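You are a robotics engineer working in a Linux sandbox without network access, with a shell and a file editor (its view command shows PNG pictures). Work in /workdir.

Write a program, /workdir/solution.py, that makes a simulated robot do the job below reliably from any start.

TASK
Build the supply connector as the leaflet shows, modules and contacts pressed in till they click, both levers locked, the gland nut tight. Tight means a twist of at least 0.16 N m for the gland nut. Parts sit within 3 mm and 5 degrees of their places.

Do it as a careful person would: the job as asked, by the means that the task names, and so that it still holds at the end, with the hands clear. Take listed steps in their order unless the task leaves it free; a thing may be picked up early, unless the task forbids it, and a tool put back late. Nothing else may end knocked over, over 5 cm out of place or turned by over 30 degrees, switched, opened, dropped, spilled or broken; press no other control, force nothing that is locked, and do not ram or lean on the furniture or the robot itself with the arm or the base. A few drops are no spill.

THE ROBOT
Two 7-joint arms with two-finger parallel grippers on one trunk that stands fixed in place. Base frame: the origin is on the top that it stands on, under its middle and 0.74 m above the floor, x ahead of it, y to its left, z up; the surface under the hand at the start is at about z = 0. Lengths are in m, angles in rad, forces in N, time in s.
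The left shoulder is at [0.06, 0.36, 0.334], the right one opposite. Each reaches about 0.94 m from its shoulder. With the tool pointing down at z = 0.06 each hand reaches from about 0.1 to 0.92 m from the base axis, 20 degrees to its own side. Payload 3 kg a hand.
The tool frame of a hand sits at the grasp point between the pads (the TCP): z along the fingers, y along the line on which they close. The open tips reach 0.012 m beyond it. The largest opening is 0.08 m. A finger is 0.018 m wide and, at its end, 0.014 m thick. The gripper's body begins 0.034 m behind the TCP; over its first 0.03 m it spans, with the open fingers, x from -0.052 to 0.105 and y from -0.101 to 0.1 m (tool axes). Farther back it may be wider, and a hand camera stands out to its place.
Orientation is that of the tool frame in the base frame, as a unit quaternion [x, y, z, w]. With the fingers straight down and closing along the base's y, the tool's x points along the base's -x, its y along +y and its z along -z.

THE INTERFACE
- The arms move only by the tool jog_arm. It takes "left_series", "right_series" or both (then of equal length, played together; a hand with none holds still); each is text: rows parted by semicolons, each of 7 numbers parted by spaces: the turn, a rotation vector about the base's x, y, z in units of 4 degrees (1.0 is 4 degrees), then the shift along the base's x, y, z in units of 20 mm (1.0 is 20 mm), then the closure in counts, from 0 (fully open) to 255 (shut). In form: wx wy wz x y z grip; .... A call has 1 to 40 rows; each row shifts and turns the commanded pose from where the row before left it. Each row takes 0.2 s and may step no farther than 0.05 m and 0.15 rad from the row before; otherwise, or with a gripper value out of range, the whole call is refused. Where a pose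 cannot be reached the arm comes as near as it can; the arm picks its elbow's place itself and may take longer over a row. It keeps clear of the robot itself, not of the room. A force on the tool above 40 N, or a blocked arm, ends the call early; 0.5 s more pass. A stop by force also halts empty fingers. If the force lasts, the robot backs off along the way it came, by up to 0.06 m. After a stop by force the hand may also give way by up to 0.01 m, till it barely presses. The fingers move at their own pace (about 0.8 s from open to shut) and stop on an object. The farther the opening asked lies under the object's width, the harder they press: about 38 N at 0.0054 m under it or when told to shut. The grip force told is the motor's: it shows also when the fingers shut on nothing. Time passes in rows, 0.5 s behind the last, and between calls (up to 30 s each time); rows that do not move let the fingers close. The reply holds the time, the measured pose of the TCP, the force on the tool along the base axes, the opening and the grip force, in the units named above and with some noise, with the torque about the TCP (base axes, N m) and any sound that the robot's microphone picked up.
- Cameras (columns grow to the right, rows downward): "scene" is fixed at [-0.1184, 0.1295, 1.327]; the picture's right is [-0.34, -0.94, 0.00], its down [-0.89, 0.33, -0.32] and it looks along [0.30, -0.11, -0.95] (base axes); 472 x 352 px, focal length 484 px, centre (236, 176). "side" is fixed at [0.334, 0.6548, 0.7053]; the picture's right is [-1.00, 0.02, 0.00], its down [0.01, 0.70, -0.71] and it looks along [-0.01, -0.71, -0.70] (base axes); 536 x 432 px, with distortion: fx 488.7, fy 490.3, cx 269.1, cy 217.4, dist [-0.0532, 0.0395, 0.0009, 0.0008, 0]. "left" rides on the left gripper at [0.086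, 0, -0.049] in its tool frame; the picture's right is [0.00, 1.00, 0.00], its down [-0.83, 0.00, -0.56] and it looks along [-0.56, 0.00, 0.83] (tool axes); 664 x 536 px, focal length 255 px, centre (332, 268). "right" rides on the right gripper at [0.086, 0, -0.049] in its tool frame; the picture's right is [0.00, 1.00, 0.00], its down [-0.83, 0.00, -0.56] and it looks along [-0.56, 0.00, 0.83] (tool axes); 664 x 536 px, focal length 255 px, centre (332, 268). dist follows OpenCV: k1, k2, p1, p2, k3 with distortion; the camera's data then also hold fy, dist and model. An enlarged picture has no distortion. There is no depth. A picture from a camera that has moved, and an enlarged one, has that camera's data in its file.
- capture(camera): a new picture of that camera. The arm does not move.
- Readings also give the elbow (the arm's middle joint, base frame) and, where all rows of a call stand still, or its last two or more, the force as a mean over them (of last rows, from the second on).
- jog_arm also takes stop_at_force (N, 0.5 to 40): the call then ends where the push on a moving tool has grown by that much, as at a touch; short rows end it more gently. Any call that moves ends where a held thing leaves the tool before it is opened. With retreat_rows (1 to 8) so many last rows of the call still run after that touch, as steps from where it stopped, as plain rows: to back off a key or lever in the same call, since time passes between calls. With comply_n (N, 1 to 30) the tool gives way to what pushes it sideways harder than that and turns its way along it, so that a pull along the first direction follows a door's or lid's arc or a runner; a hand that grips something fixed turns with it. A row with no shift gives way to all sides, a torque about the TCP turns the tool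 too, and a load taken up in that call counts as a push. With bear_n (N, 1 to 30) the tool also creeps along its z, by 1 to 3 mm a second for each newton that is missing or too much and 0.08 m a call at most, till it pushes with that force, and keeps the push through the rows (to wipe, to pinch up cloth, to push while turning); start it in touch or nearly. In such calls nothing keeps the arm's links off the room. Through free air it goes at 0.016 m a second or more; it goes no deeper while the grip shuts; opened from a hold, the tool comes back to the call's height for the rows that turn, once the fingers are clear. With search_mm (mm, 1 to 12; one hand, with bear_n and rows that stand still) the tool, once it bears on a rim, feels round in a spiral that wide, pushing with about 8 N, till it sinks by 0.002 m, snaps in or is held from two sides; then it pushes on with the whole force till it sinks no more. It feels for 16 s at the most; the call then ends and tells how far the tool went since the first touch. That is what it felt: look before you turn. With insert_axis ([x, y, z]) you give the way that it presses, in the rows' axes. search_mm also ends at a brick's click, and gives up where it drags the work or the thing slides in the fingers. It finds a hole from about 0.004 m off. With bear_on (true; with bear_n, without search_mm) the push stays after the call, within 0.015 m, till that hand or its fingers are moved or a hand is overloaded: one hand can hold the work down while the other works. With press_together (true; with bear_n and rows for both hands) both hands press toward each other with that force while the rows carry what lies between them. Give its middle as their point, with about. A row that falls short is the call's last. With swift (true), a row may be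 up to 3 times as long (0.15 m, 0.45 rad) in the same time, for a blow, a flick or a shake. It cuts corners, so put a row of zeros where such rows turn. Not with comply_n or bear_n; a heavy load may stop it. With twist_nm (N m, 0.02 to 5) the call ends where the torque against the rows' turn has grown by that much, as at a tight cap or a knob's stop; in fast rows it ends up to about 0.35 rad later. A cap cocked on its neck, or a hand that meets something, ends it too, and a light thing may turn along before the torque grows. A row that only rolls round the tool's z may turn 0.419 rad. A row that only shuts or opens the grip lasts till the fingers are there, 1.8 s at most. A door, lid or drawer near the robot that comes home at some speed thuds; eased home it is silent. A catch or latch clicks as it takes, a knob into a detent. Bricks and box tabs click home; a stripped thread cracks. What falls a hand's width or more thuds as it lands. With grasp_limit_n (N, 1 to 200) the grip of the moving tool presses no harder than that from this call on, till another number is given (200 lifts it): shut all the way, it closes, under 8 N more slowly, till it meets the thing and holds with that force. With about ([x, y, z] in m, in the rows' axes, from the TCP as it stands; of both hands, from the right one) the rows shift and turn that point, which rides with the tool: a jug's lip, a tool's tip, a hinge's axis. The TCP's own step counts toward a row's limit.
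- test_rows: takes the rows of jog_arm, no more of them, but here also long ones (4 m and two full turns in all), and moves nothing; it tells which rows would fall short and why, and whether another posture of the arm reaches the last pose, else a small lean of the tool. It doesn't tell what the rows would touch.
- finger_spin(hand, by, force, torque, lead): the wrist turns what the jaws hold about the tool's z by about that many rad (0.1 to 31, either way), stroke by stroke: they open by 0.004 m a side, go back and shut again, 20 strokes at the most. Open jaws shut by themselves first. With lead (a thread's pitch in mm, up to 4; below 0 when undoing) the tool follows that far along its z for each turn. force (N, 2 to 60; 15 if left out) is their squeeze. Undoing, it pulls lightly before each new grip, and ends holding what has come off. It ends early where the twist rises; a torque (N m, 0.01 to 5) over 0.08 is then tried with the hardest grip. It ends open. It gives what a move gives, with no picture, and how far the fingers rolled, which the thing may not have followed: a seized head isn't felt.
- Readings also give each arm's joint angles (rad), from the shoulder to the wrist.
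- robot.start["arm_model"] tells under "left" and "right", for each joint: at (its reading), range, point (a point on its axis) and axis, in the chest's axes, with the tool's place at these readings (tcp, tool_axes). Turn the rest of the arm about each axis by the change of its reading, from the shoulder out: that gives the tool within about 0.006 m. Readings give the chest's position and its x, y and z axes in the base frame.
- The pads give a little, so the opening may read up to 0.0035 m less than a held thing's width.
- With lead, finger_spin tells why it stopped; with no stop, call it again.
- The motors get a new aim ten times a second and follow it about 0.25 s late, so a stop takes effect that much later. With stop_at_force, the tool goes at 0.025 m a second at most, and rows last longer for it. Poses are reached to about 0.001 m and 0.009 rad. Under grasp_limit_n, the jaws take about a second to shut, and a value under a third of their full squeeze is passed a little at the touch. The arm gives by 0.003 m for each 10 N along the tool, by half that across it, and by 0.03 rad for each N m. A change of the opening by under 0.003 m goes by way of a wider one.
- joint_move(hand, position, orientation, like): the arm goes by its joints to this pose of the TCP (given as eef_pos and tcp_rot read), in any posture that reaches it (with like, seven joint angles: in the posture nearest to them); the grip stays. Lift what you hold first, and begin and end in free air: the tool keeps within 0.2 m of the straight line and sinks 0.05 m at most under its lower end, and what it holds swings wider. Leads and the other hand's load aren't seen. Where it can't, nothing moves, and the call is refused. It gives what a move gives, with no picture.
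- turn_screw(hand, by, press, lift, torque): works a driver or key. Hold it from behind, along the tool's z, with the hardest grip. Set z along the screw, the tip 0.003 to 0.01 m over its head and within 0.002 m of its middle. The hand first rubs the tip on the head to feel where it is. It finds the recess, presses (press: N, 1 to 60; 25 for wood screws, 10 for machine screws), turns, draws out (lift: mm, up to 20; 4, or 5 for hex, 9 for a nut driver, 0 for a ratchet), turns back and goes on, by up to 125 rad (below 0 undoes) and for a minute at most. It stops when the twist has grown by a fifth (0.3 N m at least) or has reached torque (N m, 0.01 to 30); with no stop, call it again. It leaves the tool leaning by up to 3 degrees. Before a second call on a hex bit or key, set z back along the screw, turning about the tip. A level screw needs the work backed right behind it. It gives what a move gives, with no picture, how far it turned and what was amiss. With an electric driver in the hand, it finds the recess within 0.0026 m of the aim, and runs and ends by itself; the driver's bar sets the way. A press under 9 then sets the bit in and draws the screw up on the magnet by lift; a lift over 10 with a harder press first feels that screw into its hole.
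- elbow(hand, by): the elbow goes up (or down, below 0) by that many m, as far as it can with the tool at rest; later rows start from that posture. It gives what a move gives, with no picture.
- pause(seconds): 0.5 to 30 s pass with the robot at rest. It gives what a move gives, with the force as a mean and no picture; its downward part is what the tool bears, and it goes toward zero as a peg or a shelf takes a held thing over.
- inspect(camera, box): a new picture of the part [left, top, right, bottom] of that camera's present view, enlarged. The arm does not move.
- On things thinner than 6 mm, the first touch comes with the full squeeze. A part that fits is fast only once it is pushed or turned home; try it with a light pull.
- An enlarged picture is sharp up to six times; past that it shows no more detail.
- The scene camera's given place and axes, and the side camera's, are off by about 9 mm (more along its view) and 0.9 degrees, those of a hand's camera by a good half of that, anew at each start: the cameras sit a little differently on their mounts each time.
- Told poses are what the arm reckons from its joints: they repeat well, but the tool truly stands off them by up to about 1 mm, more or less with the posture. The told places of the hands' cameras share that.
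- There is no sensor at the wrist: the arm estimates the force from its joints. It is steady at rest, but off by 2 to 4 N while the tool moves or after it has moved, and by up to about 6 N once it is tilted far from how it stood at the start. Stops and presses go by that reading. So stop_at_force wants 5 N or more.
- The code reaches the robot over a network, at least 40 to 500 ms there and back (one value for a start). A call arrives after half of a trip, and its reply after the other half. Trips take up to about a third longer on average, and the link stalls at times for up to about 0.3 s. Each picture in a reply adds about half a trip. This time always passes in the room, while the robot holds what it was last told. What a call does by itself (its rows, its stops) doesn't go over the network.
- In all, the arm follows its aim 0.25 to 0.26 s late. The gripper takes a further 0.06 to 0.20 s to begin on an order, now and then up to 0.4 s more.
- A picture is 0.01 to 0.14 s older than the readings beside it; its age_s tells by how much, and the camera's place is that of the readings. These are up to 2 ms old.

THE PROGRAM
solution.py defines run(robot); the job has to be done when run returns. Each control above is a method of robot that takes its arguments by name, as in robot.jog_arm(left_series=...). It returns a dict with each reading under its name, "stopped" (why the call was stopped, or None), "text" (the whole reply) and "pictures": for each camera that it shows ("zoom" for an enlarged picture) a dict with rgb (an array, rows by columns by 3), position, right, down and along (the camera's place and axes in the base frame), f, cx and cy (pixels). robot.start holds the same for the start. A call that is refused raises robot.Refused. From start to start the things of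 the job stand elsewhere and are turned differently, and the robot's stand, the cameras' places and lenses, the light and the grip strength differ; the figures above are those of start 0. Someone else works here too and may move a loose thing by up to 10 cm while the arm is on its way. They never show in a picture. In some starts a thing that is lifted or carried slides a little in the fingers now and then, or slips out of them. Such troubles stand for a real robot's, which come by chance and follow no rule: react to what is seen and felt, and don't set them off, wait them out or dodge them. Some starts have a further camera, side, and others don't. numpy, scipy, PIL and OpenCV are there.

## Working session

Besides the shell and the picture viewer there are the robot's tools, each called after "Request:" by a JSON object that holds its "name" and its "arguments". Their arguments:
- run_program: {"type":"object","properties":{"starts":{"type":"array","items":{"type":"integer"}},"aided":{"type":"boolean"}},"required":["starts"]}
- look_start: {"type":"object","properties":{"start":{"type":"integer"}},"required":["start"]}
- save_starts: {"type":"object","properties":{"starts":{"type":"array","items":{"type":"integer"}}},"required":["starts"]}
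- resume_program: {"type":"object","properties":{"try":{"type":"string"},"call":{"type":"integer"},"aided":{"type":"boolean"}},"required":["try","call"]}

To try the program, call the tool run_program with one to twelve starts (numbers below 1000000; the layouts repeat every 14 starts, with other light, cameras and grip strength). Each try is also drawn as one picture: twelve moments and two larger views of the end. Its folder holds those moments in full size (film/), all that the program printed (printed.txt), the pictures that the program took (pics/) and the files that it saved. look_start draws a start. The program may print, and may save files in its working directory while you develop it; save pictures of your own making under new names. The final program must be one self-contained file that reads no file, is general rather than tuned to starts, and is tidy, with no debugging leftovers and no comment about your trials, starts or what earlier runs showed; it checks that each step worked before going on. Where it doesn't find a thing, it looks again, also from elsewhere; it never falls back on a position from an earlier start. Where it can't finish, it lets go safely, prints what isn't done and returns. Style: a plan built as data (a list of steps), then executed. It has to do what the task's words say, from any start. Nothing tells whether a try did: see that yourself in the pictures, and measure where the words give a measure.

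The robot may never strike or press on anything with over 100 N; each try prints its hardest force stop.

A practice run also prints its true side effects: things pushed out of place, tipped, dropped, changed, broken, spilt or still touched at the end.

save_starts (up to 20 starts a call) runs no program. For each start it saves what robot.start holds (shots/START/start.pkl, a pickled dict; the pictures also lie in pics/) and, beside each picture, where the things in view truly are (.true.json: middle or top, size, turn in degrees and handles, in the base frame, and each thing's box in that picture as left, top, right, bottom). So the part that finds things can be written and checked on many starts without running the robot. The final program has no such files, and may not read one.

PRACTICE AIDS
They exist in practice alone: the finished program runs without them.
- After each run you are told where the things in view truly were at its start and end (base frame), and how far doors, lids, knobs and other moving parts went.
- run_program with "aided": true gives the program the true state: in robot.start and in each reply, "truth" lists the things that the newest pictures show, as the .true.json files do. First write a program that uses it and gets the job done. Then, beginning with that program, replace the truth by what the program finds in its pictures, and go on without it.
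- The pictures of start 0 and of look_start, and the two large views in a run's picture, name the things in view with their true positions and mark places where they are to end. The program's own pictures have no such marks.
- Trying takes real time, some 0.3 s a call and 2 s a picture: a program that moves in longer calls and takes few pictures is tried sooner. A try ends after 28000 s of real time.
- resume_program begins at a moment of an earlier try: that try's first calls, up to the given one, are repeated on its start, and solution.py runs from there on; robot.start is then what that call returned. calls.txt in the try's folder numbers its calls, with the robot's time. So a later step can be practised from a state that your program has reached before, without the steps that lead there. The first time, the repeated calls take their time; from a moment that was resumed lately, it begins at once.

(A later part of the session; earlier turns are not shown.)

```bash
cd /workdir; python3 - <<'E'
import json,glob
for i in range(14):
    d={}
    for f in glob.glob(f'/workdir/shots/{i}/pics/*.true.json'):
        for t in json.load(open(f))['things']:
            if 'size' not in t: print('   !!',t); continue
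            d[(t['name'],tuple(t['centre']))]=t
    print('---',i, [f.split('_')[-1] for f in glob.glob(f'/workdir/shots/{i}/pics/*.png')])
    print('; '.join(f"{' '.join(d[k]['name'].split()[-2:])} {d[k]['centre']} {int(d[k]['yaw'])}"+(f" TILT{d[k]['tilt']}" if d[k]['tilt'] else '') for k in sorted(d)))
E
```

```text
--- 0 ['scene.png', 'left.png', 'right.png', 'side.png']
signal module [0.371, 0.259, 0.018] 15; power module [0.263, 0.19, 0.018] 6; air module [0.131, -0.084, 0.018] -38; gland plug [0.35, -0.139, 0.012] -155; connector hood [0.449, -0.334, 0.04] -97; connector leaflet [0.624, 0.056, 0.133] -77; contact rack [0.37, -0.065, 0.009] -90; gland nut [0.349, -0.339, 0.013] -115; data module [0.234, 0.285, 0.022] 26; module frame [0.367, 0.086, 0.009] -79; motor module [0.039, 0.22, 0.018] -63; power contact [0.062, -0.139, 0.017] 33; power contact [0.323, -0.054, 0.017] 4; red gasket [0.216, -0.255, 0.013] -95; coax module [0.446, 0.172, 0.018] -126
   !! {'name': 'left locking lever', 'centre': [0.255, -0.077, 0.027], 'handles': [[0.255, -0.062, 0.026]], 'moves': 'turns', 'axis': [-1.0, 0.0, 0.0], 'pivot': [0.255, -0.12, 0.023], 'now': 48.0, 'shut_open': [0.0, 48.0], 'box': [223, 245, 249, 268]}
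   !! {'name': 'left locking lever', 'centre': [0.255, -0.077, 0.027], 'handles': [[0.255, -0.062, 0.026]], 'moves': 'turns', 'axis': [-1.0, 0.0, 0.0], 'pivot': [0.255, -0.12, 0.023], 'now': 48.0, 'shut_open': [0.0, 48.0], 'box': [209, 154, 232, 176]}
   !! {'name': 'left locking lever', 'centre': [0.255, -0.077, 0.027], 'handles': [[0.255, -0.062, 0.026]], 'moves': 'turns', 'axis': [-1.0, 0.0, 0.0], 'pivot': [0.255, -0.12, 0.023], 'now': 48.0, 'shut_open': [0.0, 48.0]}
   !! {'name': 'left locking lever', 'centre': [0.255, -0.077, 0.027], 'handles': [[0.255, -0.062, 0.026]], 'moves': 'turns', 'axis': [-1.0, 0.0, 0.0], 'pivot': [0.255, -0.12, 0.023], 'now': 48.0, 'shut_open': [0.0, 48.0]}
--- 1 ['scene.png', 'left.png', 'right.png', 'side.png']
signal module [0.385, 0.045, 0.018] 37; power module [0.051, 0.169, 0.018] 45; air module [0.391, 0.192, 0.018] -156; gland plug [0.214, -0.61, 0.012] 105; connector hood [0.386, -0.585, 0.04] 124; connector leaflet [0.607, -0.157, 0.133] -89; gasket rest [0.218, -0.478, 0.005] -78; gland nut [0.222, -0.71, 0.013] 2; data module [0.114, -0.032, 0.018] 116; module frame [0.379, -0.127, 0.009] -77; motor module [0.46, -0.124, 0.018] 27; power contact [0.157, -0.156, 0.017] -80; power contact [0.183, -0.356, 0.017] 63; red gasket [0.218, -0.478, 0.013] -78; coax module [0.444, 0.019, 0.018] -96
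--- 2 ['scene.png', 'left.png', 'right.png', 'side.png']
signal module [0.07, -0.058, 0.018] 19; power module [0.248, 0.132, 0.022] -81; air module [0.042, 0.129, 0.018] 60; gland plug [0.151, -0.23, 0.012] 119; connector hood [0.426, -0.464, 0.04] 149; connector leaflet [0.61, -0.064, 0.133] -98; contact rack [0.37, -0.165, 0.009] -90; gasket rest [0.277, -0.366, 0.005] -96; gland nut [0.253, -0.55, 0.013] -73; data module [0.334, 0.137, 0.022] -60; module frame [0.368, 0.004, 0.009] 89; motor module [0.304, 0.342, 0.018] -170; power contact [0.433, 0.159, 0.017] 3; power contact [0.441, -0.105, 0.017] 41; red gasket [0.277, -0.366, 0.013] -96; coax module [0.151, 0.235, 0.018] 136
   !! {'name': 'left locking lever', 'centre': [0.255, -0.077, 0.027], 'handles': [[0.255, -0.062, 0.026]], 'moves': 'turns', 'axis': [-1.0, 0.0, 0.0], 'pivot': [0.255, -0.12, 0.023], 'now': 48.0, 'shut_open': [0.0, 48.0], 'box': [252, 205, 290, 232]}
   !! {'name': 'left locking lever', 'centre': [0.255, -0.077, 0.027], 'handles': [[0.255, -0.062, 0.026]], 'moves': 'turns', 'axis': [-1.0, 0.0, 0.0], 'pivot': [0.255, -0.12, 0.023], 'now': 48.0, 'shut_open': [0.0, 48.0], 'box': [218, 196, 257, 233]}
   !! {'name': 'left locking lever', 'centre': [0.255, -0.077, 0.027], 'handles': [[0.255, -0.062, 0.026]], 'moves': 'turns', 'axis': [-1.0, 0.0, 0.0], 'pivot': [0.255, -0.12, 0.023], 'now': 48.0, 'shut_open': [0.0, 48.0], 'box': [621, 10, 664, 88]}
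   !! {'name': 'left locking lever', 'centre': [0.255, -0.077, 0.027], 'handles': [[0.255, -0.062, 0.026]], 'moves': 'turns', 'axis': [-1.0, 0.0, 0.0], 'pivot': [0.255, -0.12, 0.023], 'now': 48.0, 'shut_open': [0.0, 48.0]}
--- 3 ['scene.png', 'left.png', 'right.png', 'side.png']
signal module [0.127, -0.017, 0.018] -157; power module [0.354, -0.002, 0.018] 23; air module [0.35, -0.16, 0.018] -71; gland plug [0.22, -0.604, 0.012] 122; connector hood [0.379, -0.441, 0.04] 121; connector leaflet [0.594, -0.268, 0.133] -96; contact rack [0.37, -0.265, 0.009] -90; gland nut [0.277, -0.718, 0.013] -120; data module [0.411, 0.283, 0.018] 63; module frame [0.355, 0.114, 0.009] -87; motor module [0.125, -0.151, 0.018] 141; power contact [0.333, -0.628, 0.017] -8; power contact [0.418, -0.295, 0.017] 128; red gasket [0.205, -0.441, 0.013] -74; coax module [0.366, -0.094, 0.018] -156
   !! {'name': 'left locking lever', 'centre': [0.255, -0.077, 0.027], 'handles': [[0.255, -0.062, 0.026]], 'moves': 'turns', 'axis': [-1.0, 0.0, 0.0], 'pivot': [0.255, -0.12, 0.023], 'now': 48.0, 'shut_open': [0.0, 48.0], 'box': [296, 226, 332, 252]}
   !! {'name': 'left locking lever', 'centre': [0.255, -0.077, 0.027], 'handles': [[0.255, -0.062, 0.026]], 'moves': 'turns', 'axis': [-1.0, 0.0, 0.0], 'pivot': [0.255, -0.12, 0.023], 'now': 48.0, 'shut_open': [0.0, 48.0], 'box': [219, 178, 252, 211]}
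   !! {'name': 'left locking lever', 'centre': [0.255, -0.077, 0.027], 'handles': [[0.255, -0.062, 0.026]], 'moves': 'turns', 'axis': [-1.0, 0.0, 0.0], 'pivot': [0.255, -0.12, 0.023], 'now': 48.0, 'shut_open': [0.0, 48.0]}
   !! {'name': 'left locking lever', 'centre': [0.255, -0.077, 0.027], 'handles': [[0.255, -0.062, 0.026]], 'moves': 'turns', 'axis': [-1.0, 0.0, 0.0], 'pivot': [0.255, -0.12, 0.023], 'now': 48.0, 'shut_open': [0.0, 48.0]}
--- 4 ['scene.png', 'left.png', 'right.png', 'side.png']
signal module [0.434, -0.099, 0.018] 38; power module [0.246, 0.065, 0.022] -122; air module [0.125, 0.072, 0.018] -143; gland plug [0.458, -0.492, 0.012] -54; connector hood [0.334, -0.439, 0.04] -90; connector leaflet [0.599, -0.138, 0.133] -97; contact rack [0.37, -0.265, 0.009] -90; data module [0.141, 0.277, 0.018] -26; module frame [0.369, -0.101, 0.009] -91; motor module [0.061, -0.087, 0.018] -17; power contact [0.142, -0.195, 0.017] 102; power contact [0.424, -0.285, 0.017] -178; red gasket [0.172, -0.479, 0.013] -68; coax module [0.374, 0.039, 0.018] 42
   !! {'name': 'right locking lever', 'centre': [0.255, -0.283, 0.027], 'handles': [[0.255, -0.298, 0.026]], 'moves': 'turns', 'axis': [1.0, 0.0, 0.0], 'pivot': [0.255, -0.24, 0.023], 'now': 48.0, 'shut_open': [0.0, 48.0], 'box': [233, 184, 261, 208]}
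   !! {'name': 'left locking lever', 'centre': [0.255, -0.077, 0.027], 'handles': [[0.255, -0.062, 0.026]], 'moves': 'turns', 'axis': [-1.0, 0.0, 0.0], 'pivot': [0.255, -0.12, 0.023], 'now': 48.0, 'shut_open': [0.0, 48.0], 'box': [256, 224, 286, 250]}
   !! {'name': 'right locking lever', 'centre': [0.255, -0.283, 0.027], 'handles': [[0.255, -0.298, 0.026]], 'moves': 'turns', 'axis': [1.0, 0.0, 0.0], 'pivot': [0.255, -0.24, 0.023], 'now': 48.0, 'shut_open': [0.0, 48.0], 'box': [295, 144, 328, 176]}
   !! {'name': 'left locking lever', 'centre': [0.255, -0.077, 0.027], 'handles': [[0.255, -0.062, 0.026]], 'moves': 'turns', 'axis': [-1.0, 0.0, 0.0], 'pivot': [0.255, -0.12, 0.023], 'now': 48.0, 'shut_open': [0.0, 48.0], 'box': [222, 152, 254, 183]}
   !! {'name': 'right locking lever', 'centre': [0.255, -0.283, 0.027], 'handles': [[0.255, -0.298, 0.026]], 'moves': 'turns', 'axis': [1.0, 0.0, 0.0], 'pivot': [0.255, -0.24, 0.023], 'now': 48.0, 'shut_open': [0.0, 48.0], 'box': [625, 0, 664, 77]}
   !! {'name': 'left locking lever', 'centre': [0.255, -0.077, 0.027], 'handles': [[0.255, -0.062, 0.026]], 'moves': 'turns', 'axis': [-1.0, 0.0, 0.0], 'pivot': [0.255, -0.12, 0.023], 'now': 48.0, 'shut_open': [0.0, 48.0]}
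   !! {'name': 'right locking lever', 'centre': [0.255, -0.283, 0.027], 'handles': [[0.255, -0.298, 0.026]], 'moves': 'turns', 'axis': [1.0, 0.0, 0.0], 'pivot': [0.255, -0.24, 0.023], 'now': 48.0, 'shut_open': [0.0, 48.0]}
   !! {'name': 'left locking lever', 'centre': [0.255, -0.077, 0.027], 'handles': [[0.255, -0.062, 0.026]], 'moves': 'turns', 'axis': [-1.0, 0.0, 0.0], 'pivot': [0.255, -0.12, 0.023], 'now': 48.0, 'shut_open': [0.0, 48.0]}
--- 5 ['scene.png', 'left.png', 'right.png', 'side.png']
signal module [0.339, 0.197, 0.022] 107; power module [0.23, 0.249, 0.018] -48; air module [0.147, -0.113, 0.018] 175; gland plug [0.127, -0.634, 0.012] 98; connector hood [0.382, -0.453, 0.04] 84; connector leaflet [0.594, -0.093, 0.133] -95; gasket rest [0.206, -0.45, 0.005] -102; gland nut [0.419, -0.576, 0.013] 5; data module [0.098, -0.078, 0.018] 96; module frame [0.37, -0.092, 0.009] 108; motor module [0.294, 0.295, 0.018] 158; power contact [0.414, -0.233, 0.017] 179; red gasket [0.206, -0.45, 0.013] -102; coax module [0.425, 0.019, 0.018] 101
   !! {'name': 'right locking lever', 'centre': [0.255, -0.283, 0.027], 'handles': [[0.255, -0.298, 0.026]], 'moves': 'turns', 'axis': [1.0, 0.0, 0.0], 'pivot': [0.255, -0.24, 0.023], 'now': 48.0, 'shut_open': [0.0, 48.0], 'box': [228, 176, 259, 199]}
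   !! {'name': 'right locking lever', 'centre': [0.255, -0.283, 0.027], 'handles': [[0.255, -0.298, 0.026]], 'moves': 'turns', 'axis': [1.0, 0.0, 0.0], 'pivot': [0.255, -0.24, 0.023], 'now': 48.0, 'shut_open': [0.0, 48.0], 'box': [291, 175, 324, 207]}
   !! {'name': 'right locking lever', 'centre': [0.255, -0.283, 0.027], 'handles': [[0.255, -0.298, 0.026]], 'moves': 'turns', 'axis': [1.0, 0.0, 0.0], 'pivot': [0.255, -0.24, 0.023], 'now': 48.0, 'shut_open': [0.0, 48.0], 'box': [483, 0, 547, 35]}
   !! {'name': 'right locking lever', 'centre': [0.255, -0.283, 0.027], 'handles': [[0.255, -0.298, 0.026]], 'moves': 'turns', 'axis': [1.0, 0.0, 0.0], 'pivot': [0.255, -0.24, 0.023], 'now': 48.0, 'shut_open': [0.0, 48.0]}
--- 6 ['scene.png', 'left.png', 'right.png', 'side.png']
signal module [0.375, 0.076, 0.009] 25 TILT90; power module [0.435, 0.23, 0.018] 0; air module [0.07, -0.049, 0.018] 12; gland plug [0.471, -0.393, 0.012] -49; connector hood [0.246, -0.683, 0.04] 27; connector leaflet [0.604, -0.099, 0.133] -93; contact rack [0.37, -0.265, 0.009] -90; gland nut [0.375, -0.527, 0.013] 95; data module [0.303, 0.222, 0.022] -4; module frame [0.417, -0.077, 0.009] -122; motor module [0.056, 0.097, 0.018] -48; power contact [0.15, -0.226, 0.017] 168; power contact [0.459, 0.047, 0.017] -148; red gasket [0.161, -0.481, 0.013] -98; coax module [0.374, 0.021, 0.018] 72
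--- 7 ['scene.png', 'left.png', 'right.png', 'side.png']
signal module [0.093, 0.097, 0.018] 146; power module [0.486, 0.333, 0.018] -141; air module [0.371, 0.186, 0.018] -14; gland plug [0.433, -0.2, 0.012] -34; connector hood [0.178, -0.601, 0.04] 168; connector leaflet [0.6, 0.015, 0.133] -99; contact rack [0.37, -0.165, 0.009] -90; gasket rest [0.327, -0.34, 0.005] -110; gland nut [0.01, -0.219, 0.013] -63; data module [0.358, 0.361, 0.018] 74; module frame [0.426, 0.161, 0.009] -90; motor module [0.132, 0.043, 0.018] -86; power contact [0.312, -0.197, 0.015] -84 TILT90; power contact [0.377, 0.048, 0.017] 150; red gasket [0.327, -0.34, 0.013] -110; coax module [0.132, -0.004, 0.018] -54
   !! {'name': 'left locking lever', 'centre': [0.255, 0.073, 0.027], 'handles': [[0.255, 0.088, 0.026]], 'moves': 'turns', 'axis': [-1.0, 0.0, 0.0], 'pivot': [0.255, 0.03, 0.023], 'now': 48.0, 'shut_open': [0.0, 48.0], 'box': [293, 263, 337, 299]}
   !! {'name': 'left locking lever', 'centre': [0.255, 0.073, 0.027], 'handles': [[0.255, 0.088, 0.026]], 'moves': 'turns', 'axis': [-1.0, 0.0, 0.0], 'pivot': [0.255, 0.03, 0.023], 'now': 48.0, 'shut_open': [0.0, 48.0], 'box': [194, 185, 227, 217]}
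   !! {'name': 'left locking lever', 'centre': [0.255, 0.073, 0.027], 'handles': [[0.255, 0.088, 0.026]], 'moves': 'turns', 'axis': [-1.0, 0.0, 0.0], 'pivot': [0.255, 0.03, 0.023], 'now': 48.0, 'shut_open': [0.0, 48.0]}
   !! {'name': 'left locking lever', 'centre': [0.255, 0.073, 0.027], 'handles': [[0.255, 0.088, 0.026]], 'moves': 'turns', 'axis': [-1.0, 0.0, 0.0], 'pivot': [0.255, 0.03, 0.023], 'now': 48.0, 'shut_open': [0.0, 48.0]}
--- 8 ['scene.png', 'left.png', 'right.png', 'side.png']
signal module [0.241, 0.173, 0.022] 41; power module [0.369, 0.26, 0.018] -86; air module [0.171, 0.034, 0.018] 119; gland plug [0.363, -0.306, 0.012] 22; connector hood [0.268, -0.537, 0.04] 175; connector leaflet [0.611, -0.131, 0.133] -107; contact rack [0.37, -0.115, 0.009] -90; gasket rest [0.269, -0.274, 0.005] -85; gland nut [0.344, -0.386, 0.013] -81; data module [0.196, 0.239, 0.022] 107; module frame [0.381, 0.08, 0.009] -89; motor module [0.12, 0.061, 0.018] 83; power contact [0.367, -0.211, 0.017] 159; red gasket [0.269, -0.274, 0.013] -85; coax module [0.466, 0.335, 0.018] -60
   !! {'name': 'left locking lever', 'centre': [0.255, 0.073, 0.027], 'handles': [[0.255, 0.088, 0.026]], 'moves': 'turns', 'axis': [-1.0, 0.0, 0.0], 'pivot': [0.255, 0.03, 0.023], 'now': 48.0, 'shut_open': [0.0, 48.0], 'box': [238, 245, 266, 270]}
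   !! {'name': 'right locking lever', 'centre': [0.255, -0.133, 0.027], 'handles': [[0.255, -0.148, 0.026]], 'moves': 'turns', 'axis': [1.0, 0.0, 0.0], 'pivot': [0.255, -0.09, 0.023], 'now': 48.0, 'shut_open': [0.0, 48.0], 'box': [218, 206, 244, 229]}
   !! {'name': 'left locking lever', 'centre': [0.255, 0.073, 0.027], 'handles': [[0.255, 0.088, 0.026]], 'moves': 'turns', 'axis': [-1.0, 0.0, 0.0], 'pivot': [0.255, 0.03, 0.023], 'now': 48.0, 'shut_open': [0.0, 48.0], 'box': [166, 169, 197, 201]}
   !! {'name': 'right locking lever', 'centre': [0.255, -0.133, 0.027], 'handles': [[0.255, -0.148, 0.026]], 'moves': 'turns', 'axis': [1.0, 0.0, 0.0], 'pivot': [0.255, -0.09, 0.023], 'now': 48.0, 'shut_open': [0.0, 48.0], 'box': [239, 175, 270, 207]}
   !! {'name': 'left locking lever', 'centre': [0.255, 0.073, 0.027], 'handles': [[0.255, 0.088, 0.026]], 'moves': 'turns', 'axis': [-1.0, 0.0, 0.0], 'pivot': [0.255, 0.03, 0.023], 'now': 48.0, 'shut_open': [0.0, 48.0]}
   !! {'name': 'right locking lever', 'centre': [0.255, -0.133, 0.027], 'handles': [[0.255, -0.148, 0.026]], 'moves': 'turns', 'axis': [1.0, 0.0, 0.0], 'pivot': [0.255, -0.09, 0.023], 'now': 48.0, 'shut_open': [0.0, 48.0]}
   !! {'name': 'left locking lever', 'centre': [0.255, 0.073, 0.027], 'handles': [[0.255, 0.088, 0.026]], 'moves': 'turns', 'axis': [-1.0, 0.0, 0.0], 'pivot': [0.255, 0.03, 0.023], 'now': 48.0, 'shut_open': [0.0, 48.0]}
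   !! {'name': 'right locking lever', 'centre': [0.255, -0.133, 0.027], 'handles': [[0.255, -0.148, 0.026]], 'moves': 'turns', 'axis': [1.0, 0.0, 0.0], 'pivot': [0.255, -0.09, 0.023], 'now': 48.0, 'shut_open': [0.0, 48.0]}
--- 9 ['scene.png', 'left.png', 'right.png', 'side.png']
signal module [0.279, 0.123, 0.018] -151; power module [0.042, 0.188, 0.018] -102; air module [0.13, -0.029, 0.018] -6; gland plug [0.449, -0.421, 0.012] 75; connector hood [0.356, -0.267, 0.04] 93; connector leaflet [0.56, 0.039, 0.133] -95; contact rack [0.37, -0.115, 0.009] -90; gland nut [0.451, -0.316, 0.013] -169; data module [0.397, 0.216, 0.018] -20; module frame [0.396, 0.035, 0.009] 80; module tray [0.265, 0.265, 0.006] -90; motor module [0.086, -0.048, 0.018] 125; red gasket [0.25, -0.309, 0.013] -94; coax module [0.375, 0.275, 0.018] -175
   !! {'name': 'left locking lever', 'centre': [0.255, 0.123, 0.027], 'handles': [[0.255, 0.138, 0.026]], 'moves': 'turns', 'axis': [-1.0, 0.0, 0.0], 'pivot': [0.255, 0.08, 0.023], 'now': 48.0, 'shut_open': [0.0, 48.0], 'box': [260, 226, 291, 252]}
   !! {'name': 'left locking lever', 'centre': [0.255, 0.123, 0.027], 'handles': [[0.255, 0.138, 0.026]], 'moves': 'turns', 'axis': [-1.0, 0.0, 0.0], 'pivot': [0.255, 0.08, 0.023], 'now': 48.0, 'shut_open': [0.0, 48.0], 'box': [197, 175, 215, 194]}
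   !! {'name': 'left locking lever', 'centre': [0.255, 0.123, 0.027], 'handles': [[0.255, 0.138, 0.026]], 'moves': 'turns', 'axis': [-1.0, 0.0, 0.0], 'pivot': [0.255, 0.08, 0.023], 'now': 48.0, 'shut_open': [0.0, 48.0]}
   !! {'name': 'left locking lever', 'centre': [0.255, 0.123, 0.027], 'handles': [[0.255, 0.138, 0.026]], 'moves': 'turns', 'axis': [-1.0, 0.0, 0.0], 'pivot': [0.255, 0.08, 0.023], 'now': 48.0, 'shut_open': [0.0, 48.0]}
--- 10 ['scene.png', 'left.png', 'right.png', 'side.png']
signal module [0.286, 0.458, 0.022] 123; power module [0.103, 0.146, 0.018] -145; air module [0.041, 0.199, 0.009] -175 TILT90; gland plug [0.394, -0.281, 0.012] 179; connector hood [0.481, -0.399, 0.04] -140; connector leaflet [0.601, 0.001, 0.133] -92; contact rack [0.37, -0.065, 0.009] -90; gland nut [0.076, -0.235, 0.013] 81; data module [0.249, 0.289, 0.022] 100; module frame [0.36, 0.066, 0.009] -90; motor module [0.404, 0.201, 0.018] -87; power contact [0.333, -0.244, 0.017] -103; power contact [0.426, 0.097, 0.017] -109; red gasket [0.221, -0.24, 0.013] -103; coax module [0.432, 0.283, 0.018] 109
   !! {'name': 'right locking lever', 'centre': [0.255, -0.183, 0.027], 'handles': [[0.255, -0.198, 0.026]], 'moves': 'turns', 'axis': [1.0, 0.0, 0.0], 'pivot': [0.255, -0.14, 0.023], 'now': 48.0, 'shut_open': [0.0, 48.0], 'box': [263, 183, 285, 201]}
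   !! {'name': 'right locking lever', 'centre': [0.255, -0.183, 0.027], 'handles': [[0.255, -0.198, 0.026]], 'moves': 'turns', 'axis': [1.0, 0.0, 0.0], 'pivot': [0.255, -0.14, 0.023], 'now': 48.0, 'shut_open': [0.0, 48.0], 'box': [254, 168, 269, 184]}
   !! {'name': 'right locking lever', 'centre': [0.255, -0.183, 0.027], 'handles': [[0.255, -0.198, 0.026]], 'moves': 'turns', 'axis': [1.0, 0.0, 0.0], 'pivot': [0.255, -0.14, 0.023], 'now': 48.0, 'shut_open': [0.0, 48.0]}
   !! {'name': 'right locking lever', 'centre': [0.255, -0.183, 0.027], 'handles': [[0.255, -0.198, 0.026]], 'moves': 'turns', 'axis': [1.0, 0.0, 0.0], 'pivot': [0.255, -0.14, 0.023], 'now': 48.0, 'shut_open': [0.0, 48.0]}
--- 11 ['scene.png', 'left.png', 'right.png', 'side.png']
signal module [0.384, 0.171, 0.018] -48; power module [0.147, 0.195, 0.018] 0; air module [0.087, 0.149, 0.018] -37; gland plug [0.303, -0.498, 0.012] -19; connector hood [0.409, -0.365, 0.04] -170; connector leaflet [0.589, -0.061, 0.133] -91; contact rack [0.37, -0.165, 0.009] -90; gland nut [0.431, -0.552, 0.013] -94; data module [0.421, 0.297, 0.018] 6; module frame [0.136, -0.045, 0.009] 103; motor module [0.438, -0.052, 0.018] 127; power contact [0.338, 0.051, 0.017] 164; power contact [0.42, -0.159, 0.017] -18; red gasket [0.221, -0.352, 0.013] -86; coax module [0.211, 0.162, 0.022] -144
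   !! {'name': 'left locking lever', 'centre': [0.255, 0.023, 0.027], 'handles': [[0.255, 0.038, 0.026]], 'moves': 'turns', 'axis': [-1.0, 0.0, 0.0], 'pivot': [0.255, -0.02, 0.023], 'now': 48.0, 'shut_open': [0.0, 48.0], 'box': [229, 224, 259, 247]}
   !! {'name': 'left locking lever', 'centre': [0.255, 0.023, 0.027], 'handles': [[0.255, 0.038, 0.026]], 'moves': 'turns', 'axis': [-1.0, 0.0, 0.0], 'pivot': [0.255, -0.02, 0.023], 'now': 48.0, 'shut_open': [0.0, 48.0], 'box': [170, 191, 195, 217]}
   !! {'name': 'left locking lever', 'centre': [0.255, 0.023, 0.027], 'handles': [[0.255, 0.038, 0.026]], 'moves': 'turns', 'axis': [-1.0, 0.0, 0.0], 'pivot': [0.255, -0.02, 0.023], 'now': 48.0, 'shut_open': [0.0, 48.0]}
   !! {'name': 'left locking lever', 'centre': [0.255, 0.023, 0.027], 'handles': [[0.255, 0.038, 0.026]], 'moves': 'turns', 'axis': [-1.0, 0.0, 0.0], 'pivot': [0.255, -0.02, 0.023], 'now': 48.0, 'shut_open': [0.0, 48.0]}
--- 12 ['scene.png', 'left.png', 'right.png', 'side.png']
signal module [0.456, 0.159, 0.018] -37; power module [0.296, 0.175, 0.022] 128; air module [0.284, 0.396, 0.018] -19; gland plug [0.253, -0.586, 0.012] 18; connector hood [0.374, -0.474, 0.04] 140; connector leaflet [0.607, -0.102, 0.133] -95; gasket rest [0.197, -0.343, 0.005] -93; gland nut [0.329, -0.346, 0.013] 21; data module [0.427, 0.088, 0.018] -110; module frame [0.399, -0.016, 0.009] 137; motor module [0.241, 0.208, 0.022] 52; power contact [0.163, -0.008, 0.017] 91; power contact [0.32, -0.22, 0.017] 148; red gasket [0.197, -0.343, 0.013] -93; coax module [0.057, 0.163, 0.018] 90
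--- 13 ['scene.png', 'left.png', 'right.png', 'side.png']
signal module [0.113, 0.027, 0.018] -178; power module [0.24, 0.456, 0.018] -177; air module [0.387, 0.022, 0.018] 70; gland plug [0.342, -0.303, 0.012] 66; connector hood [0.197, -0.497, 0.04] 163; connector leaflet [0.614, -0.106, 0.133] -92; contact rack [0.381, -0.115, 0.009] -106; gland nut [0.055, -0.122, 0.013] 11; data module [0.346, 0.387, 0.018] -131; module frame [0.068, 0.154, 0.009] 47; module tray [0.265, 0.265, 0.006] -90; motor module [0.373, 0.112, 0.018] 173; power contact [0.285, 0.107, 0.016] 138 TILT30; power contact [0.374, -0.15, 0.023] -57; red gasket [0.192, -0.285, 0.013] -67; coax module [0.457, 0.096, 0.018] -56
```

View /workdir/w/m0.png

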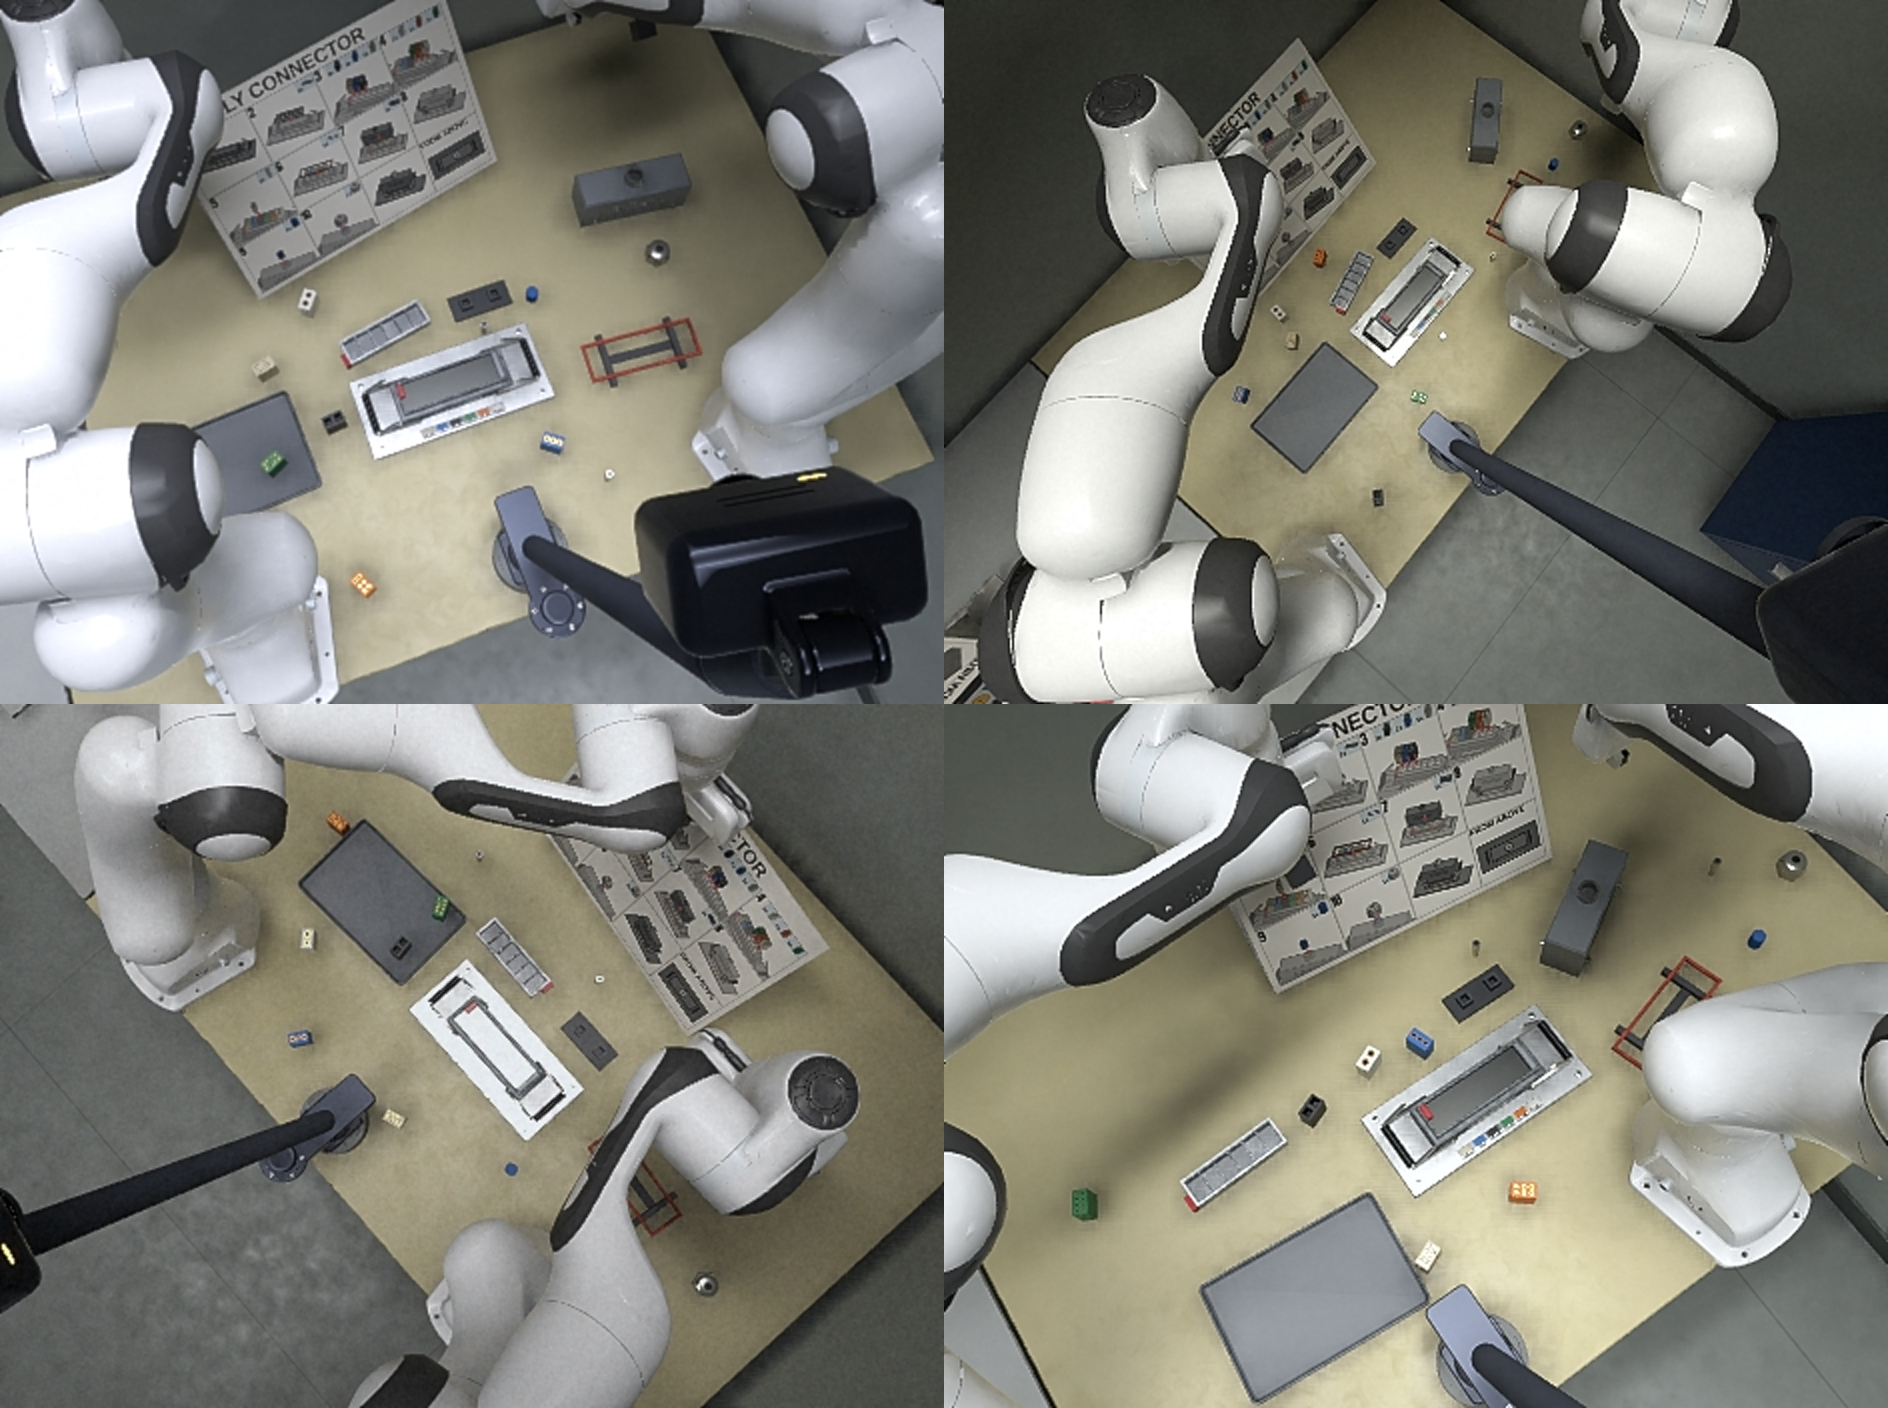

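```bash
cd /workdir; cat > w/lib0.py <<'E'
import numpy as np, cv2, pickle, json
from scipy.spatial.transform import Rotation as Rot
def pose(r,h): return np.array(r[h+'_eef_pos']), Rot.from_quat(r[h+'_tcp_rot'])
DOWN=Rot.from_quat([0,1,0,0])
def down(yaw): return Rot.from_euler('z',yaw,degrees=True)*DOWN
class B:
    def __init__(s,robot):
        s.robot=robot; s.r=robot.start; s.g={'left':0,'right':0}
    def rows(s,h,p,R=None,step=0.04,ang=0.13,grip=None,n=None):
        p0,R0=pose(s.r,h)
        if grip is not None: s.g[h]=grip
        d=np.array(p)-p0; w=(R*R0.inv()).as_rotvec() if R is not None else np.zeros(3)
        n=n or int(max(1,np.ceil(np.linalg.norm(d)/step),np.ceil(np.linalg.norm(w)/ang)))
        row=' '.join('%.5f'%v for v in list(np.degrees(w)/4/n)+list(d/0.02/n))+' %d'%s.g[h]
        return ';'.join([row]*n)
    def move(s,h,p,R=None,step=0.04,grip=None,n=None,**k):
        s.r=s.robot.jog_arm(**{h+'_series':s.rows(h,p,R,step,grip=grip,n=n)},**k); return s.r
    def save(s,name,pic):
        cv2.imwrite(name+'.png',pic['rgb'][...,::-1])
        json.dump({k:(v.tolist() if hasattr(v,'tolist') else v) for k,v in pic.items() if k!='rgb'},open(name+'.json','w'))
E
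cat w/lib0.py > solution.py; cat >> solution.py <<'E'
def run(robot):
    b=B(robot)
    r=b.move('left',[0.44,0.07,0.36],down(10))
    print(r['text']); print(r.keys(), r['pictures'].keys())
    r=robot.capture(camera='left'); print(r['text'], r['pictures'].keys())
    pic=r['pictures']['left']
    def proj(P):
        d=np.array(P)-pic['position']; z=d@pic['along']
        return pic['cx']+pic['f']*(d@pic['right'])/z, pic['cy']+pic['f']*(d@pic['down'])/z
    print(proj([0.624,0.056,0.133]))
    for j in range(3):
        for i in range(4):
            x=140+i*90; y=110+j*80
            r=robot.inspect(camera='left',box=[x,y,x+120,y+100])
    print(r['text']); z=r['pictures']['zoom']; print({k:(v.shape if k=='rgb' else v) for k,v in z.items()})
E
```

```text
(no output)
```

Request:
{"name": "run_program", "arguments": {"starts": [0]}}

```text
start 0: the program ran to its end; ended at 12 s after 14 calls; force stops 0; side effects: none; picture: runs/002_start0/film.png
truly, at the start (base frame, m): module frame middle [0.367, 0.086, 0.009], turned -79.0 degrees; red gasket middle [0.216, -0.255, 0.013], turned -95.0 degrees; connector hood middle [0.449, -0.334, 0.04], turned -97.0 degrees; blue gland plug middle [0.35, -0.139, 0.012], turned -155.0 degrees; beige signal module middle [0.371, 0.259, 0.018], turned 15.0 degrees; blue air module middle [0.131, -0.084, 0.018], turned -38.0 degrees; black power module middle [0.263, 0.19, 0.018], turned 6.0 degrees; green data module middle [0.234, 0.285, 0.022], turned 26.0 degrees; orange motor module middle [0.039, 0.22, 0.018], turned -63.0 degrees; white coax module middle [0.446, 0.172, 0.018], turned -126.0 degrees; power contact middle [0.323, -0.054, 0.017], turned 4.0 degrees; power contact middle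 [0.062, -0.139, 0.017], turned 33.0 degrees; gland nut middle [0.349, -0.339, 0.013], turned -115.0 degrees; connector leaflet middle [0.624, 0.056, 0.133], turned -77.0 degrees; contact rack middle [0.37, -0.065, 0.009], turned -90.0 degrees
truly, at the end (base frame, m): module frame middle [0.367, 0.086, 0.009], turned -79.0 degrees; red gasket middle [0.216, -0.255, 0.013], turned -95.0 degrees; connector hood middle [0.449, -0.334, 0.04], turned -97.0 degrees; blue gland plug middle [0.35, -0.139, 0.012], turned -155.0 degrees; beige signal module middle [0.371, 0.259, 0.018], turned 15.0 degrees; blue air module middle [0.131, -0.084, 0.018], turned -38.0 degrees; black power module middle [0.263, 0.19, 0.018], turned 6.0 degrees; green data module middle [0.234, 0.285, 0.022], turned 26.0 degrees; orange motor module middle [0.039, 0.22, 0.018], turned -63.0 degrees; white coax module middle [0.446, 0.172, 0.018], turned -126.0 degrees; power contact middle [0.323, -0.054, 0.017], turned 4.0 degrees; power contact middle [0.062, -0.139, 0.017], turned 33.0 degrees; gland nut middle [0.349, -0.339, 0.013], turned -115.0 degrees; connector leaflet middle [0.624, 0.056, 0.133], turned -77.0 degrees; left locking lever middle [0.255, 0.123, 0.027], turned to 48.0 degrees (shut 0.0, open 48.0); contact rack middle [0.37, -0.065, 0.009], turned -90.0 degrees
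truly, parts that move: left locking lever turns from 0 (shut) to 48 (open) degrees: 48 at the start, 48 to 48 on the way, 48 at the end
clock: 2.0
left_eef_pos: [0.4395, 0.0699, 0.3598]
left_tcp_rot: [-0.087, 0.996, 0.0, 0.001]
left_contact_force: [0.6, 0.0, -0.6]
left_torque: [0.16, 0.21, -0.16]
left_opening: 0.0799
left_grasp_force: 0.0
left_joint angles: [0.272, -0.248, 0.358, 2.253, 0.094, 1.121, 0.752]
left_elbow: [0.05, 0.3332, 0.6589]
right_eef_pos: [0.6125, -0.3335, 0.2577]
right_tcp_rot: [0.0, 1.0, 0.0, 0.0]
right_contact_force: [-0.1, -0.2, 0.2]
right_torque: [0.1, -0.12, -0.04]
right_opening: 0.0799
right_grasp_force: 0.0
right_joint angles: [0.054, 0.099, -0.005, 2.145, 0.0, 0.895, 0.049]
right_elbow: [0.1741, -0.354, 0.64]
left joints allow a turn about the tool's z of: [4.538, -1.396]
chest position: [0.0002, -0.0, 0.3341]
chest axes: [[1.0, 0.0, 0.0], [0.0, 1.0, 0.0], [0.0, 0.0, 1.0]]
dict_keys(['stopped', 'text', 'clock', 'left_eef_pos', 'left_tcp_rot', 'left_contact_force', 'left_torque', 'left_opening', 'left_grasp_force', 'left_joint angles', 'left_elbow', 'right_eef_pos', 'right_tcp_rot', 'right_contact_force', 'right_torque', 'right_opening', 'right_grasp_force', 'right_joint angles', 'right_elbow', "left joints allow a turn about the tool's z of", 'chest position', 'chest axes', 'pictures']) dict_keys([])
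taken dict_keys(['left'])
(np.float64(302.1280138398698), np.float64(311.2947248203826))
5.36 times; it has an f, cx and cy of its own
{'position': array([0.3545, 0.0557, 0.4091]), 'right': array([-0.1701,  0.9854, -0.004 ]), 'down': array([0.8142, 0.1428, 0.5628]), 'along': array([ 0.5552,  0.0926, -0.8266]), 'f': 1366.5, 'cx': -407.7, 'cy': -10.7, 'age_s': 0.042, 'rgb': (536, 664, 3)}
```

```bash
cd /workdir; ls runs/002_start0 runs/002_start0/*/; cat runs/002_start0/calls.txt | cut -c1-200
```

```text
runs/002_start0:
calls.txt
film
film.png
pics
printed.txt
solution.py

runs/002_start0/film/:
00_0s.png
01_0s.png
02_5s.png
03_5s.png
04_5s.png
05_5s.png
06_10s.png
07_10s.png
08_10s.png
09_10s.png
10_12s.png
11_12s.png

runs/002_start0/pics/:
000_left.json
000_left.png
000_right.json
000_right.png
000_scene.json
000_scene.png
000_side.json
000_side.png
002_left.json
002_left.png
003_zoom.json
003_zoom.png
004_zoom.json
004_zoom.png
005_zoom.json
005_zoom.png
006_zoom.json
006_zoom.png
008_zoom.json
008_zoom.png
009_zoom.json
009_zoom.png
010_zoom.json
010_zoom.png
011_zoom.json
011_zoom.png
012_zoom.json
012_zoom.png
013_zoom.json
013_zoom.png
014_zoom.json
014_zoom.png
016_zoom.json
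016_zoom.png
1 2.0 s jog_arm
2 2.5 s capture
3 3.2 s inspect
4 3.9 s inspect
5 4.6 s inspect
6 5.4 s inspect
7 6.1 s inspect
8 6.8 s inspect
9 7.5 s inspect
10 8.2 s inspect
11 9.0 s inspect
12 9.7 s inspect
13 10.4 s inspect
14 11.1 s inspect
```

```bash
cd /workdir; cat > w/stitch.py <<'E'
import cv2,numpy as np,json,glob,sys
d=sys.argv[1]
S=6
out=np.zeros((536*S,664*S,3),np.uint8)
for f in sorted(glob.glob(d+'/pics/*_zoom.json')):
    c=json.load(open(f)); im=cv2.imread(f[:-5]+'.png')
    k=254.9*S/c['f']
    M=np.array([[k,0,332*S-k*c['cx']],[0,k,268*S-k*c['cy']]])
    w=cv2.warpAffine(im,M,out.shape[1::-1],flags=cv2.INTER_CUBIC); m=cv2.warpAffine(np.ones(im.shape[:2],np.uint8),M,out.shape[1::-1])
    m=cv2.erode(m,np.ones((7,7)))
    out[m>0]=w[m>0]
ys,xs=np.nonzero(out.sum(2)); out=out[ys.min():ys.max(),xs.min():xs.max()]
cv2.imwrite('w/st.png',out[::-1,::-1]); print(out.shape)
E
python3 w/stitch.py runs/002_start0
```

```text
(1553, 2355, 3)
```

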